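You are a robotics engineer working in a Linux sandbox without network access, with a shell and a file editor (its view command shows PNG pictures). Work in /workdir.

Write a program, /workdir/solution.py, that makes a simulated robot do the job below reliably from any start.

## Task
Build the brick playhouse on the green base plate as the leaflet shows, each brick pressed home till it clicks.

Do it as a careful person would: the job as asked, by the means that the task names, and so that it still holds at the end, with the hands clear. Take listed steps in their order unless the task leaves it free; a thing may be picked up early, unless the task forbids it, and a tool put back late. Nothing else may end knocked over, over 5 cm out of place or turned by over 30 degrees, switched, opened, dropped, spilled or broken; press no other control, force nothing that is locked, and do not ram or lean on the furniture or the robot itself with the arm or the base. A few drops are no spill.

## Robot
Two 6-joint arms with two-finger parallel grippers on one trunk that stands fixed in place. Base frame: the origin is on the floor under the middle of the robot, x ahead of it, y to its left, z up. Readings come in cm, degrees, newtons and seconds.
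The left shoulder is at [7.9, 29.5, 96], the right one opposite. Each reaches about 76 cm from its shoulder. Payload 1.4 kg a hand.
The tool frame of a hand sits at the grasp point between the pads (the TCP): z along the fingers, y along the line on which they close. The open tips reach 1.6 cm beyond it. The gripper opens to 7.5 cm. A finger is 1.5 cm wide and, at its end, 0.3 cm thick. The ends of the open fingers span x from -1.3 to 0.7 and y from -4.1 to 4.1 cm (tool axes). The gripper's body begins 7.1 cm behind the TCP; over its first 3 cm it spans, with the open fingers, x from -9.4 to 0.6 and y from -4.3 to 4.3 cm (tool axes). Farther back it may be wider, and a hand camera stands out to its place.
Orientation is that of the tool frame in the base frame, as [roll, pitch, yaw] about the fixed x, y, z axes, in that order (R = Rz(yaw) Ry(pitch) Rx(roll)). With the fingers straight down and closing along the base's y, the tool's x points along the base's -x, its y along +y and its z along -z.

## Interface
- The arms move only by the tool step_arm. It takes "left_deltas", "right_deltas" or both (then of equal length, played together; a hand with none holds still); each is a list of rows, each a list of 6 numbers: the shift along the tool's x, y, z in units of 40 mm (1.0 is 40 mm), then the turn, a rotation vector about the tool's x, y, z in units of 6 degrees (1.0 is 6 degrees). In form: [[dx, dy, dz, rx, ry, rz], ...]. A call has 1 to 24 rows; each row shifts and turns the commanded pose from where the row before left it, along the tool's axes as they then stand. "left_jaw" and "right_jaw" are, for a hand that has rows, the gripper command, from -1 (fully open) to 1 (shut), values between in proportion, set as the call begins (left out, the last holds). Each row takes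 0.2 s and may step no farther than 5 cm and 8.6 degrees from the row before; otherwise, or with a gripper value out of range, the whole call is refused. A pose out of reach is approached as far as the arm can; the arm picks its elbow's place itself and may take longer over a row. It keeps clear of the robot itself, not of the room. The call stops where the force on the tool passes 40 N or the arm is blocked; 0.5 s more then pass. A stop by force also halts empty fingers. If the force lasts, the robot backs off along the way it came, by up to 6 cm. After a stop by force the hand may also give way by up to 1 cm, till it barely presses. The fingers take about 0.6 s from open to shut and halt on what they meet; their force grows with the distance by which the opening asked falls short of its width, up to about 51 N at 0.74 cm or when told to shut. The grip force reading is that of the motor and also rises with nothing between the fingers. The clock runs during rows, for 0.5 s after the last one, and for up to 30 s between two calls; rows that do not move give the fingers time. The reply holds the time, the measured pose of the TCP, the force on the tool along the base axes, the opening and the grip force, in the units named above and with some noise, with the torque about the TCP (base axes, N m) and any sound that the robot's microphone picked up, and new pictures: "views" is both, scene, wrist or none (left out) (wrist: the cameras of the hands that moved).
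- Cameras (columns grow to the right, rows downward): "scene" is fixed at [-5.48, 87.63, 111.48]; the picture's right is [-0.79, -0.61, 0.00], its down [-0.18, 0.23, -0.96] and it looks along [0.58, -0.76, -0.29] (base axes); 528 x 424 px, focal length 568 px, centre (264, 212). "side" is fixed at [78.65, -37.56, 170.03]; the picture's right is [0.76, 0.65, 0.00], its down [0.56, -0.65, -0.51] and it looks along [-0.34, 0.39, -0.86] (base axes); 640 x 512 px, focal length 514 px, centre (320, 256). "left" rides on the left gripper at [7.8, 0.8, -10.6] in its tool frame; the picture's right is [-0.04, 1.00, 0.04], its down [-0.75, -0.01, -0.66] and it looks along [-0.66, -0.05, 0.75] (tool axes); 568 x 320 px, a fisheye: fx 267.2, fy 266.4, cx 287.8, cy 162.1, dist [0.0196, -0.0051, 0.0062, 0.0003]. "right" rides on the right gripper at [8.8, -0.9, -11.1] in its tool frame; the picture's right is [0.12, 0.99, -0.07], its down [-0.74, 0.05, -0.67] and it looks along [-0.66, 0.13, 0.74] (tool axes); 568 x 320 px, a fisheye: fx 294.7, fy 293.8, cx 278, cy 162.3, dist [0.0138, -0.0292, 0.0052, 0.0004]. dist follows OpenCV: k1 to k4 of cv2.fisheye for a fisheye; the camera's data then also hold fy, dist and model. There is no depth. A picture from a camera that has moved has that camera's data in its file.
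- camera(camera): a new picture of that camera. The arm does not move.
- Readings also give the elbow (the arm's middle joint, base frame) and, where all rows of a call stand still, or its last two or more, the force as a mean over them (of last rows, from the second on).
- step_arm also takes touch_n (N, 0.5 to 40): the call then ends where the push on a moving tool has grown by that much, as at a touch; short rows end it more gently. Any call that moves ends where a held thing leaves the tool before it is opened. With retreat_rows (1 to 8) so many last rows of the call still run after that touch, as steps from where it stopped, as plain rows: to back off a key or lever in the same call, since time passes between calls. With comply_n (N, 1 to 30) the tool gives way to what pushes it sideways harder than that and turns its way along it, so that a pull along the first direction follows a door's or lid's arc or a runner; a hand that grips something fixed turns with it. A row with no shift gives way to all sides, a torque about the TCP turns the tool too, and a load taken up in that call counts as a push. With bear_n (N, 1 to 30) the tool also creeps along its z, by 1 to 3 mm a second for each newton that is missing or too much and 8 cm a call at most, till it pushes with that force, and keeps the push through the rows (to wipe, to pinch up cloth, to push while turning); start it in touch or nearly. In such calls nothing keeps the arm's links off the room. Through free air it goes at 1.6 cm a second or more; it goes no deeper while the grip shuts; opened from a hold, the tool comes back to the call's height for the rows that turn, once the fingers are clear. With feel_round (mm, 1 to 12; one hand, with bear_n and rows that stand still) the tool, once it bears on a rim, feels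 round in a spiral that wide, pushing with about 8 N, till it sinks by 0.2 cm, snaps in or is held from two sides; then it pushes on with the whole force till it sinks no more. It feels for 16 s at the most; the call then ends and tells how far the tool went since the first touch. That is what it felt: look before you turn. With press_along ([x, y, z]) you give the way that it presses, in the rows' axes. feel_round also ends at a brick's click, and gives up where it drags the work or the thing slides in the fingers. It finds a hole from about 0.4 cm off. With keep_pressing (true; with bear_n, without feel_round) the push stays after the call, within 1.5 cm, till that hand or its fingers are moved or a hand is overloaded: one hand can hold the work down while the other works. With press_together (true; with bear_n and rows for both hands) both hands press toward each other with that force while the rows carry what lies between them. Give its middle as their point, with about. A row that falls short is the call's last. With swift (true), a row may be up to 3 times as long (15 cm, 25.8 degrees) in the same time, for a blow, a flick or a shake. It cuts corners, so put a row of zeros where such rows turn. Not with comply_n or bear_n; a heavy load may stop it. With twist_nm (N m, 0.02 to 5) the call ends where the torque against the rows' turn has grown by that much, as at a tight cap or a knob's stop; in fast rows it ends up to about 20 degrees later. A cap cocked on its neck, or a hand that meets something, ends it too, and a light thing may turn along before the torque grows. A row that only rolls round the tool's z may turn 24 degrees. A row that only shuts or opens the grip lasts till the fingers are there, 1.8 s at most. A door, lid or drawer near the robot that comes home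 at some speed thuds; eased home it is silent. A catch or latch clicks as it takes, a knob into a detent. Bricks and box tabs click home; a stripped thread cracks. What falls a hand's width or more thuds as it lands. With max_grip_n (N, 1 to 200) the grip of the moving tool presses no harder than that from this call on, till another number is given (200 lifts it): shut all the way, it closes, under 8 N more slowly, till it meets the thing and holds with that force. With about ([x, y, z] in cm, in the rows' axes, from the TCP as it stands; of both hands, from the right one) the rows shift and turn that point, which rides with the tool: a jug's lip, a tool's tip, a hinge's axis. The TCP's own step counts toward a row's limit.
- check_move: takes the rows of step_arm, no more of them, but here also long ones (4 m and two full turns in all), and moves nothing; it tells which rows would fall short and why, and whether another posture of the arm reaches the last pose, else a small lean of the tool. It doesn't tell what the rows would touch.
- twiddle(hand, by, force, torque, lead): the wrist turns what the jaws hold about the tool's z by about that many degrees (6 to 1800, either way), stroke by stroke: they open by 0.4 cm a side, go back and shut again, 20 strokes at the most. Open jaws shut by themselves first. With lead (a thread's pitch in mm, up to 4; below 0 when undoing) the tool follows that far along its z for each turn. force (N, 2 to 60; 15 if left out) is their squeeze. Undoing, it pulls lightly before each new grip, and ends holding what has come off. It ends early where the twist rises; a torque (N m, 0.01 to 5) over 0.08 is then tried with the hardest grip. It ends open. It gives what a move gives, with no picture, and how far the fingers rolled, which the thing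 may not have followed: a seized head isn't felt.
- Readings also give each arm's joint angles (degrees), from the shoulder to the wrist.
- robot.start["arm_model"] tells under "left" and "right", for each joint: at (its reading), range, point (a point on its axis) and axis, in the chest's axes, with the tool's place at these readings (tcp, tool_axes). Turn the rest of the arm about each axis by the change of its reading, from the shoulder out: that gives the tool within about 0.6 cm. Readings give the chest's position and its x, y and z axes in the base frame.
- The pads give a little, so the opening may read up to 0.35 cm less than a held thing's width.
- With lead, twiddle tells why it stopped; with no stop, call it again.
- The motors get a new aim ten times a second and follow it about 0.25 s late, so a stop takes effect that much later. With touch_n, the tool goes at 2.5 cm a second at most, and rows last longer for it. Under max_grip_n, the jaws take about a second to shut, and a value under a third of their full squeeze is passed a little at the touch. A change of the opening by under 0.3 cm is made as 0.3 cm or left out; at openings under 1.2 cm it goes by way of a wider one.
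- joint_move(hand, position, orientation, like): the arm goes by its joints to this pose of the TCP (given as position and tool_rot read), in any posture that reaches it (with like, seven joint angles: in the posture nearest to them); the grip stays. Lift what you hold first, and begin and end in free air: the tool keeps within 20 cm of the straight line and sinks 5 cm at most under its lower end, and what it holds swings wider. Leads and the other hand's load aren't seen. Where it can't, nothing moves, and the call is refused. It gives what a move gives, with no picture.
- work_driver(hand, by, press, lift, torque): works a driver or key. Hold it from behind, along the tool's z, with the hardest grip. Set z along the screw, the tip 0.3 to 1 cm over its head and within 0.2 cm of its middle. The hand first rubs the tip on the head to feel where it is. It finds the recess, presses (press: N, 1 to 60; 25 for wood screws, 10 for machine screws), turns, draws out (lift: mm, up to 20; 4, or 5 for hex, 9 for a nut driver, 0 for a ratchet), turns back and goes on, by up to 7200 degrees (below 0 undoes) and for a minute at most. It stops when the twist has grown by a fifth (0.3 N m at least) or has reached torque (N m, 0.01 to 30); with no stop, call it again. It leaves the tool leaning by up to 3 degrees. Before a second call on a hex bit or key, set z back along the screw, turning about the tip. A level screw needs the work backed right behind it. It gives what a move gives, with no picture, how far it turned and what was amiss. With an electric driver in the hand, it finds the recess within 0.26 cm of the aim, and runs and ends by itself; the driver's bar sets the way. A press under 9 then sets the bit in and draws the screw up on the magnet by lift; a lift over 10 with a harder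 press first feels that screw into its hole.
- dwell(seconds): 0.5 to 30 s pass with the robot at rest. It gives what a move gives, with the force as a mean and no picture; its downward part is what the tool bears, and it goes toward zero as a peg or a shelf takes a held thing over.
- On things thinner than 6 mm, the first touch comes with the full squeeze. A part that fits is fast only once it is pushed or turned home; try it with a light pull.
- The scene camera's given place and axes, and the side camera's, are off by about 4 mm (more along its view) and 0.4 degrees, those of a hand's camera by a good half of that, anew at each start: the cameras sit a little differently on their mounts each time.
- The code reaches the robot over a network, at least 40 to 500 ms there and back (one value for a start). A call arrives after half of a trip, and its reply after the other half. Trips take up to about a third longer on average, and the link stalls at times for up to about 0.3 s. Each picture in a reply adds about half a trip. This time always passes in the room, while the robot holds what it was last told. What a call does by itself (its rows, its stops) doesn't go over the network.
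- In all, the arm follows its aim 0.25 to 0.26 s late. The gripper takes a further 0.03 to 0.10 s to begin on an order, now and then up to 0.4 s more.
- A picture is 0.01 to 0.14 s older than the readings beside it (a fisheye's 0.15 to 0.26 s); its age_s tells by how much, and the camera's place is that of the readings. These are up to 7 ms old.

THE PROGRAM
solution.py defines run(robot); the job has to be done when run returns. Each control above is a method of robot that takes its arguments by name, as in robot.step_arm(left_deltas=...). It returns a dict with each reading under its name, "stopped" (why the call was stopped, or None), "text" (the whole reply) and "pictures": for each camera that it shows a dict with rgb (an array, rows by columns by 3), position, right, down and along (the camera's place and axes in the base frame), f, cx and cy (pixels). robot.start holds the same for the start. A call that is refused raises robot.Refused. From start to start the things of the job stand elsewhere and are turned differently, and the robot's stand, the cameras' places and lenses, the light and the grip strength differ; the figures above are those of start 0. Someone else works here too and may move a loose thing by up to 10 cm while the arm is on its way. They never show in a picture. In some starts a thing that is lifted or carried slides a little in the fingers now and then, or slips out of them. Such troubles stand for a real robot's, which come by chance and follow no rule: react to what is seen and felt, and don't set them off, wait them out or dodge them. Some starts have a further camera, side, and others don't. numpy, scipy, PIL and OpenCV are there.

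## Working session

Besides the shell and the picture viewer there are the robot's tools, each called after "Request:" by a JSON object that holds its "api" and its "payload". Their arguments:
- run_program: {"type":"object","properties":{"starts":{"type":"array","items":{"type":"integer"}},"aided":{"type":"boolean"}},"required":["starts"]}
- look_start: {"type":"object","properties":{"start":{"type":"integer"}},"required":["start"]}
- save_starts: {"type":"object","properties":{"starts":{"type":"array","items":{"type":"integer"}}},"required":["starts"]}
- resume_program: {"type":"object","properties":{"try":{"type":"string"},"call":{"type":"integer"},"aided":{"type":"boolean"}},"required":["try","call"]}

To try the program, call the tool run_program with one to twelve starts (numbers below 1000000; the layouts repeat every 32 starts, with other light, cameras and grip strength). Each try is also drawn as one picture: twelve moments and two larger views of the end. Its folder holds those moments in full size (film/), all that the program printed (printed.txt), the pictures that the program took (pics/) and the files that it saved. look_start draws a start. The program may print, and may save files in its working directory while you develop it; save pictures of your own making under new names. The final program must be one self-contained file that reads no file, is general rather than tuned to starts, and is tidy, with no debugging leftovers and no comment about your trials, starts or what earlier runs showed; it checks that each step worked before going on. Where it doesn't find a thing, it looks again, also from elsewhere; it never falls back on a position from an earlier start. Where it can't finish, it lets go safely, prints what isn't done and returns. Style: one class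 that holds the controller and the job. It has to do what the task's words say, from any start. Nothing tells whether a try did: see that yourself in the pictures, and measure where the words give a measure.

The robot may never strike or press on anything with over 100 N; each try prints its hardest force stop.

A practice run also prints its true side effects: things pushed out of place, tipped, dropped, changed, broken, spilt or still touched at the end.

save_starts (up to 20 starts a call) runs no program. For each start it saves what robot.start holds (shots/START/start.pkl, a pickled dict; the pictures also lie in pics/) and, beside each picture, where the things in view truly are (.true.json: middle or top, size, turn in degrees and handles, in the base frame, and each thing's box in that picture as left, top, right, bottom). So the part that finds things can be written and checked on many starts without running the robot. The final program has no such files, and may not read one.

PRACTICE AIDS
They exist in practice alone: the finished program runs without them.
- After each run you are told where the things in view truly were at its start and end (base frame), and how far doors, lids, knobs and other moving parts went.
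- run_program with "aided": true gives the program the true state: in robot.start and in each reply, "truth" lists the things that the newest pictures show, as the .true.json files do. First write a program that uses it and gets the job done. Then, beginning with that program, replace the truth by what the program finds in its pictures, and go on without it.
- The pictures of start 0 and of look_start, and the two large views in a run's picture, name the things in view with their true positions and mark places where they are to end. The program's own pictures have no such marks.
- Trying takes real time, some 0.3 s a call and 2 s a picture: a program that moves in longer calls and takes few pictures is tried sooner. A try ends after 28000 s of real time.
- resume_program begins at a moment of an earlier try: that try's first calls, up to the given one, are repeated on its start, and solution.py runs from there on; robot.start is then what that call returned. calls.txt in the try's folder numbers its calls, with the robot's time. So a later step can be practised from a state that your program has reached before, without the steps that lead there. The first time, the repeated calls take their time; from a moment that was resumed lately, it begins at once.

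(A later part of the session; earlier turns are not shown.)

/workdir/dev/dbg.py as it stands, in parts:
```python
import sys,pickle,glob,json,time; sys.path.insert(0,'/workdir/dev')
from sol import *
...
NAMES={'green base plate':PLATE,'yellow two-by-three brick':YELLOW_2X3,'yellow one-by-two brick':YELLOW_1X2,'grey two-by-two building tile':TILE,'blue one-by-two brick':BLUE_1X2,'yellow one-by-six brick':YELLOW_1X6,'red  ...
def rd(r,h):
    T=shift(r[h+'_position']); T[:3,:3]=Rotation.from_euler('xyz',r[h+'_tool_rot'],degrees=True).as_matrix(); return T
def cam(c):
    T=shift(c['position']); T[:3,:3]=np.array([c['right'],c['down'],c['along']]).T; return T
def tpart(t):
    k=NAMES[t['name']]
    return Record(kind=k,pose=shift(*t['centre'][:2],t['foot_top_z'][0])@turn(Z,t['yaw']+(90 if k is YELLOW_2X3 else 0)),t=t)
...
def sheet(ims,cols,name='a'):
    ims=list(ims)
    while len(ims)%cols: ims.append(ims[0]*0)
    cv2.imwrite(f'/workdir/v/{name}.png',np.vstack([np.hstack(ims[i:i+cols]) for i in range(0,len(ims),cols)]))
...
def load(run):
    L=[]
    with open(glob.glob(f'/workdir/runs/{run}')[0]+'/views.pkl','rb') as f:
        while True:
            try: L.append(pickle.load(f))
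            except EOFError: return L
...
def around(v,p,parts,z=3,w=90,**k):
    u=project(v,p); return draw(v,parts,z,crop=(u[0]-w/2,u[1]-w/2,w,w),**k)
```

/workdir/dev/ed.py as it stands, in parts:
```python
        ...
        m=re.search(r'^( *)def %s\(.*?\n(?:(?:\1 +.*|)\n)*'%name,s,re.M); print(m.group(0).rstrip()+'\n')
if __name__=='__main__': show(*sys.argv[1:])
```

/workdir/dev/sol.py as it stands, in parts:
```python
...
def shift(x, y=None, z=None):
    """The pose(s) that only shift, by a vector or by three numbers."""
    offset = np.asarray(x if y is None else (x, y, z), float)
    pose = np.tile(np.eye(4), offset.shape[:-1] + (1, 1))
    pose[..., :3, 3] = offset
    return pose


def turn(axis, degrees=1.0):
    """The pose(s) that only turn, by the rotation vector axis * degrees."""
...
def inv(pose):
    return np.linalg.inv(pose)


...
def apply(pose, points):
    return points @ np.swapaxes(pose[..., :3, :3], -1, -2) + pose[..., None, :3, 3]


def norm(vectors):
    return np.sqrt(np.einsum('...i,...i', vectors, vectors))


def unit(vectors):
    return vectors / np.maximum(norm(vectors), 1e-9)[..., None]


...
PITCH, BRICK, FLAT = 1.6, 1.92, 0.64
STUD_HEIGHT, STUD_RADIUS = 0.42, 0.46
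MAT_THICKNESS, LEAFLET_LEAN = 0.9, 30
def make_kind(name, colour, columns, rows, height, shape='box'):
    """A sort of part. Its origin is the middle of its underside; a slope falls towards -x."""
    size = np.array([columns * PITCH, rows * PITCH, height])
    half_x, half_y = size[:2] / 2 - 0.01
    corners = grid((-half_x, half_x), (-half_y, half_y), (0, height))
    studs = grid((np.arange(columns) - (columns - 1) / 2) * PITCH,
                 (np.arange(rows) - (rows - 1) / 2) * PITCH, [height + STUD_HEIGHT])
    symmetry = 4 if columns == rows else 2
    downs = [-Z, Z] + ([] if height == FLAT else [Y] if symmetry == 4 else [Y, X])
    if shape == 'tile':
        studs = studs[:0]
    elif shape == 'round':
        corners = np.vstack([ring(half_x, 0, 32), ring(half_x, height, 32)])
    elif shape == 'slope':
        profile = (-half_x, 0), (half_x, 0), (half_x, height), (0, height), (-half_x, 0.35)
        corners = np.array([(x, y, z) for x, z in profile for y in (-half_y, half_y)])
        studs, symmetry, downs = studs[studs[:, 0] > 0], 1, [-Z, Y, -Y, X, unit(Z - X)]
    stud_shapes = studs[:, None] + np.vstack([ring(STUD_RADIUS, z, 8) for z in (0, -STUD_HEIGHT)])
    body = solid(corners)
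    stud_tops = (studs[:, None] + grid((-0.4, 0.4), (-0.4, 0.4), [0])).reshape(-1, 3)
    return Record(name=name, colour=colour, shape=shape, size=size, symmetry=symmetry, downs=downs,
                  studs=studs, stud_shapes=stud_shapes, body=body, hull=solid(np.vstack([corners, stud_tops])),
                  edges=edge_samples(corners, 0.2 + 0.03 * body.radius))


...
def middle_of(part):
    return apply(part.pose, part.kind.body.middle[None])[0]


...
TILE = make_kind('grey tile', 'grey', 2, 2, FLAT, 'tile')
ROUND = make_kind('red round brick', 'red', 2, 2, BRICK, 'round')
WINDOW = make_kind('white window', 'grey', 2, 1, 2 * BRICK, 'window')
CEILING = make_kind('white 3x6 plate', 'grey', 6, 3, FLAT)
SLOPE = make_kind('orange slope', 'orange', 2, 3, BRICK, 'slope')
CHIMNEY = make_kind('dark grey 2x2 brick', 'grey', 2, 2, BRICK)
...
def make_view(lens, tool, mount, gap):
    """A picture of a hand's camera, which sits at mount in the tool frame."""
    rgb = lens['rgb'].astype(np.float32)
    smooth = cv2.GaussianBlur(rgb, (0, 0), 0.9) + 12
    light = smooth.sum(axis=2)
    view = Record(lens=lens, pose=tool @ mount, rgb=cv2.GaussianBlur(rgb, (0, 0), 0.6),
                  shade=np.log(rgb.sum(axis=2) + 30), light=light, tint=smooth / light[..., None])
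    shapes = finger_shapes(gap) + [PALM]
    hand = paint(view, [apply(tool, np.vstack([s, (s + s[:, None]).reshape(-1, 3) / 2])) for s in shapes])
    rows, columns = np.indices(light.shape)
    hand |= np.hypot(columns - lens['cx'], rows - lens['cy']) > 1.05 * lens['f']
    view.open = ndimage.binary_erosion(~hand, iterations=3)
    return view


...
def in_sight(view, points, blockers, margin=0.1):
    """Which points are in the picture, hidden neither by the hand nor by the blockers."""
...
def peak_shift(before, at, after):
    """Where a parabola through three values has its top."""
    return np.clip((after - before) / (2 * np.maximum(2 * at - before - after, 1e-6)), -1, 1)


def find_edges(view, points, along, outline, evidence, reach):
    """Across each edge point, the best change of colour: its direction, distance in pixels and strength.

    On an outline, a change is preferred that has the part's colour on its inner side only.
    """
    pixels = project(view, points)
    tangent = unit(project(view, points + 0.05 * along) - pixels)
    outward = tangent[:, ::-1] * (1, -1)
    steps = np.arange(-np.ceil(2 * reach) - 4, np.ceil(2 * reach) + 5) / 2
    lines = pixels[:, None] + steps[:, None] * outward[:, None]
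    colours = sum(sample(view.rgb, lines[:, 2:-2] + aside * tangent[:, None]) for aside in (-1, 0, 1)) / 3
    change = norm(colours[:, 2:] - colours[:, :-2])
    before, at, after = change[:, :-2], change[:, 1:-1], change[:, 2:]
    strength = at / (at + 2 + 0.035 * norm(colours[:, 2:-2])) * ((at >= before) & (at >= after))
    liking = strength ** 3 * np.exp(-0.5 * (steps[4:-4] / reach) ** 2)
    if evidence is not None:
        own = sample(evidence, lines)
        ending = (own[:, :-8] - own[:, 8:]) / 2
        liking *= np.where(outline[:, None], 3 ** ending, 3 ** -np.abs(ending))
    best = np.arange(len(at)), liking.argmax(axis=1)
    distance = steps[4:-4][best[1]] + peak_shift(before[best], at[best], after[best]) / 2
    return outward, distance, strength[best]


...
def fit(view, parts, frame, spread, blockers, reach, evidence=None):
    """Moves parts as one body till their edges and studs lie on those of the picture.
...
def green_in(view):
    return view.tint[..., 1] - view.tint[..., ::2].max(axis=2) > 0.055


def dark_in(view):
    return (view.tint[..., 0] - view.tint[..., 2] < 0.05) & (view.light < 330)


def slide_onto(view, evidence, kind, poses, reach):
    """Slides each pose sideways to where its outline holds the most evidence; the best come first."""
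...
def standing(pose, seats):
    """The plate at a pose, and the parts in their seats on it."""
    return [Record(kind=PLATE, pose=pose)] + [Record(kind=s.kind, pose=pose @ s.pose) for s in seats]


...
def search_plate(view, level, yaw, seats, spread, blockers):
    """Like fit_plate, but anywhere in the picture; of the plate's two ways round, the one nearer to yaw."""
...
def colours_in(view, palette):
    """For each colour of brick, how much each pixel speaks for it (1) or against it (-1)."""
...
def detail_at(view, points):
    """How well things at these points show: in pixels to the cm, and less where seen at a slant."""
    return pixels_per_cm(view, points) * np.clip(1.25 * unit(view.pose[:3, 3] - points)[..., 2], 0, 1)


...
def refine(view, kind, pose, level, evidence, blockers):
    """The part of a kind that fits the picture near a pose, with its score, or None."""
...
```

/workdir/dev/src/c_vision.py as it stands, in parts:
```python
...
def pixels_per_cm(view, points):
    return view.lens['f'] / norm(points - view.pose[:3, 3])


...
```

View /workdir/v/a.png

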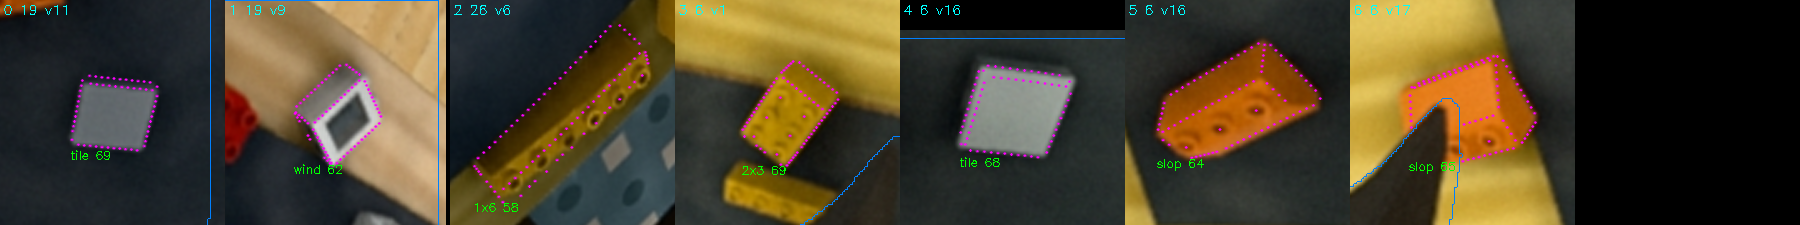

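```bash
cd /workdir/dev && cat > /tmp/mkset.py <<'E'
import sys; sys.path.insert(0,'/workdir/dev')
from dbg import *
R=[]
for s in (5,12,14): R+=[(s,l['h'],l['r']) for l in pickle.load(open(f'/workdir/runs/006_start{s}/log.pkl','rb')) if l['r']['pictures']]
for s in (6,19,26): R+=[(s,l['hand'],l['reply']) for l in load(f'012_start{s}')]
out=[]
for s,h,r in R:
    c=r['pictures'][h]; T=rd(r,h); v=make_view(c,T,inv(T)@cam(c),r[h+'_finger_gap']); P=[tpart(t) for t in r['truth']]
    pose,n=search_plate(v,P[0].pose[2,3],P[0].t['yaw'],[],(2,2,2,4,4,5),[])
    if n<50: continue
    f=fit(v,standing(pose,[]),pose,(2,2,2,4,4,5),[],.2); pose=f.motion@pose
    v.pose=P[0].pose@inv(pose)@v.pose; Q=[]
    for p in P[1:]:
        if p.t['tilt']==0 and detail_at(v,middle_of(p))>9 and in_sight(v,apply(p.pose,p.kind.edges[:,0]),[q for q in P if q is not p]).mean()>.95:
            if p.kind is SLOPE:
                sc=[fit(v,[Record(kind=SLOPE,pose=p.pose@turn(Z,a))],p.pose,(.2,.2,.2,1,1,2),[],.2) for a in (0,180)]
                a=np.argmax([f.outline.mean()+f.studs.sum()/3 for f in sc]); p.pose=p.pose@turn(Z,180*a); print(a,end='')
            Q.append(p.t|dict(pose=p.pose))
    if Q: out.append((s,h,c,T,r[h+'_finger_gap'],v.pose,Q,P[0].pose))
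pickle.dump(out,open('/tmp/set.pkl','wb')); print(len(out),sum(len(o[6]) for o in out))
E
python /tmp/mkset.py; cat > /tmp/t.py <<'E'
import sys; sys.path.insert(0,'/workdir/dev')
from dbg import *
import types,collections
D=pickle.load(open('/tmp/set.pkl','rb')); src=open('/workdir/dev/sol.py').read()
def test(label,*reps,per=False):
    s=src
    for a,b in reps: assert a in s,a; s=s.replace(a,b)
    m=types.ModuleType('m'); exec(s,m.__dict__); K={k.name:k for k in m.KINDS}; E=collections.defaultdict(list)
    for s_,h,c,T,g,vp,Q,pp in D:
        v=m.make_view(c,T,inv(T)@cam(c),g); v.pose=vp
        f=m.fit(v,m.standing(pp,[]),pp,(2,2,2,4,4,5),[],.15); v.pose=inv(f.motion)@vp; E['plate'].append([0,0,f.step[2],f.outline.mean(),f.inner.mean() if len(f.inner) else .4,f.studs.mean()])
        for q in Q:
            p=Record(kind=K[NAMES[q['name']].name],pose=q['pose']); f=m.fit(v,[p],shift(middle_of(p)),(.5,.5,.5,.3,.3,5),[],.15)
            d=unit((v.pose[:3,3]-middle_of(p))[:2])
            e=[f.step[:2]@d,f.step[:2]@[-d[1],d[0]],f.step[2],f.outline.mean(),f.inner.mean() if len(f.inner) else .4,f.studs.mean() if len(f.studs) else .7]
            E[p.kind.name].append(e); E['all'].append(e); E[(s_,h[0])].append(e)
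    for k,e in E.items():
        if per or k in('all','plate','orange slope'): e=np.array(e); print(label,k,len(e),np.median(e[:,:3],0),(1.48*np.median(abs(e-np.median(e,0)),0))[:3],'%.3f %.3f %.3f'%tuple(e[:,3:].mean(0)),end='\n' if per else ' | ')
    print()
if __name__=='__main__':
  test('base',per=True)
  G=('rgb=cv2.GaussianBlur(rgb, (0, 0), 0.6)','rgb=cv2.GaussianBlur(rgb, (0, 0), 0.6)')
  test('gam',('    distance = steps[4:-4][best[1]] + peak_shift(before[best], at[best], after[best]) / 2','    ch = norm(colours[:, 2:]**2 - colours[:, :-2]**2)\n    distance = steps[4:-4][best[1]] + peak_shift(ch[:,:-2][best], ch[:,1:-1][best], ch[:,2:][best]) / 2'))
  for hh in (.3,.36,.48): test(hh,('STUD_RADIUS = 0.42','STUD_RADIUS = %s'%hh))
  for hh in (.1,.5,.65): test(hh,('(-half_x, 0.35)','(-half_x, %s)'%hh))
E
python /tmp/t.py
```

```text
11136 48
base plate 36 [0. 0. 0.] [0. 0. 0.] 0.653 0.510 0.775
base blue 1x2 brick 15 [-0.08 -0.02 -0.1 ] [0.04 0.02 0.04] 0.770 0.605 0.860
base all 48 [-0.05 -0.02 -0.05] [0.08 0.06 0.1 ] 0.731 0.555 0.741
base (5, 'r') 11 [-0.06 -0.   -0.01] [0.05 0.04 0.08] 0.811 0.639 0.856
base white window 7 [-0.04 -0.03 -0.01] [0.03 0.05 0.05] 0.773 0.445 0.732
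base yellow 2x3 brick 10 [-0.05  0.   -0.02] [0.07 0.03 0.04] 0.878 0.714 0.850
base grey tile 2 [-0.42 -0.02 -0.44] [0.49 0.05 0.63] 0.746 0.422 0.700
base yellow 1x6 brick 3 [-0.   -0.08  0.04] [0.14 0.08 0.22] 0.691 0.635 0.569
base orange slope 3 [0.11 0.04 0.1 ] [0.12 0.15 0.13] 0.540 0.178 0.577
base (5, 'l') 9 [-0.09 -0.02 -0.09] [0.04 0.02 0.05] 0.778 0.594 0.857
base white 3x6 plate 5 [-0.03 -0.08  0.02] [0.18 0.02 0.08] 0.611 0.594 0.641
base (12, 'r') 2 [-0.35  0.01 -0.39] [0.59 0.01 0.7 ] 0.851 0.328 0.790
base (12, 'l') 4 [-0.07 -0.08 -0.05] [0.04 0.02 0.04] 0.877 0.737 0.864
base (14, 'r') 5 [-0.01 -0.12 -0.07] [0.1  0.08 0.06] 0.597 0.526 0.520
base red round brick 2 [ 0.07 -0.15 -0.02] [0.02 0.04 0.19] 0.444 0.299 0.458
base (14, 'l') 6 [-0.02 -0.06 -0.05] [0.19 0.01 0.22] 0.605 0.376 0.638
base (6, 'l') 4 [-0.05  0.04  0.02] [0.05 0.13 0.14] 0.389 0.426 0.314
base yellow 1x2 brick 1 [-0.07  0.07  0.2 ] [0. 0. 0.] 0.209 0.438 0.089
base (19, 'l') 2 [ 0.05 -0.15  0.  ] [0.06 0.05 0.16] 0.785 0.554 0.819
base (26, 'l') 3 [-0.07  0.05 -0.37] [0.12 0.03 0.06] 0.816 0.491 0.830
base (26, 'r') 2 [ 0.02  0.01 -0.02] [0.08 0.01 0.01] 0.879 0.742 0.798

gam plate 36 [ 0.    0.   -0.01] [0.   0.   0.01] 0.574 0.548 0.774 | gam all 48 [-0.23 -0.02 -0.26] [0.13 0.07 0.18] 0.722 0.547 0.736 | gam orange slope 3 [ 0.01  0.03 -0.09] [0.12 0.16 0.19] 0.533 0.163 0.575 | 
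0.3 plate 36 [0.   0.   0.12] [0.   0.   0.01] 0.526 0.343 0.773 | 0.3 all 48 [-0.01 -0.03 -0.08] [0.08 0.05 0.13] 0.715 0.476 0.615 | 0.3 orange slope 3 [ 0.03  0.04 -0.03] [0.28 0.05 0.24] 0.546 0.164 0.445 | 
0.36 plate 36 [0.   0.   0.06] [0.   0.   0.01] 0.630 0.439 0.774 | 0.36 all 48 [-0.03 -0.02 -0.05] [0.09 0.05 0.1 ] 0.729 0.526 0.719 | 0.36 orange slope 3 [0.05 0.04 0.04] [0.23 0.1  0.2 ] 0.541 0.170 0.580 | 
0.48 plate 36 [ 0.    0.   -0.06] [0.   0.   0.01] 0.588 0.528 0.773 | 0.48 all 48 [-0.09 -0.01 -0.06] [0.1  0.06 0.11] 0.715 0.550 0.702 | 0.48 orange slope 3 [0.15 0.02 0.12] [0.06 0.13 0.16] 0.538 0.167 0.487 | 
0.1 plate 36 [0. 0. 0.] [0. 0. 0.] 0.653 0.510 0.775 | 0.1 all 48 [-0.05 -0.02 -0.05] [0.08 0.06 0.1 ] 0.730 0.561 0.741 | 0.1 orange slope 3 [0.09 0.04 0.08] [0.18 0.13 0.21] 0.520 0.280 0.583 | 
0.5 plate 36 [0. 0. 0.] [0. 0. 0.] 0.653 0.510 0.775 | 0.5 all 48 [-0.05 -0.02 -0.05] [0.08 0.06 0.1 ] 0.732 0.558 0.741 | 0.5 orange slope 3 [0.07 0.05 0.05] [0.14 0.11 0.17] 0.555 0.227 0.578 | 
0.65 plate 36 [0. 0. 0.] [0. 0. 0.] 0.653 0.510 0.775 | 0.65 all 48 [-0.05 -0.02 -0.05] [0.08 0.06 0.1 ] 0.733 0.566 0.743 | 0.65 orange slope 3 [0.07 0.05 0.04] [0.14 0.12 0.18] 0.571 0.365 0.607 | 
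```

```bash
cd /workdir/dev && cat > /tmp/t2.py <<'E'
import sys; sys.path.insert(0,'/workdir/dev')
from dbg import *
R=[];out=[]
for s in (5,12,14): R+=[(s,l['h'],l['r']) for l in pickle.load(open(f'/workdir/runs/006_start{s}/log.pkl','rb')) if l['r']['pictures']]
for s in (6,19,26): R+=[(s,l['hand'],l['reply']) for l in load(f'012_start{s}')]
for s,h,r in R:
    c=r['pictures'][h]; T=rd(r,h); v=make_view(c,T,inv(T)@cam(c),r[h+'_finger_gap']); P=[tpart(t) for t in r['truth']]
    m=dark_in(v)&v.open&~green_in(v); m[170:]=0
    for p in P[1:]:
        if p.kind in (SLOPE,ROUND,WINDOW,TILE) and p.t['tilt']==0 and pixels_per_cm(v,middle_of(p))>10.5 and in_sight(v,apply(p.pose,p.kind.edges[:,0]),[q for q in P if q is not p]).mean()>.95:
            ev=colours_in(v,Record(tint=np.median(v.tint[m],0),light=np.median(v.light[m]),wood=.25))[p.kind.colour]*v.open
            G=[slide_onto(v,ev,p.kind,(p.pose@turn(Z,a))[None],2.5)[0][0] for a in (0,180)]
            q=max((refine(v,p.kind,g,False,ev,[]) for g in G),key=lambda q:q.score)
            out.append((p.kind.name,pixels_per_cm(v,middle_of(p)),v,q))
out.sort(key=lambda o:-o[1])
pickle.dump(out,open('/tmp/set2.pkl','wb'))
sel=[o for k,n in ((SLOPE,5),(ROUND,2),(WINDOW,2),(TILE,1)) for o in [o for o in out if o[0]==k.name][:n]]
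sheet([around(o[2],middle_of(o[3]),[o[3]],3.2,110) for o in sel],5)
E
python /tmp/t2.py
```

```text
(no output)
```

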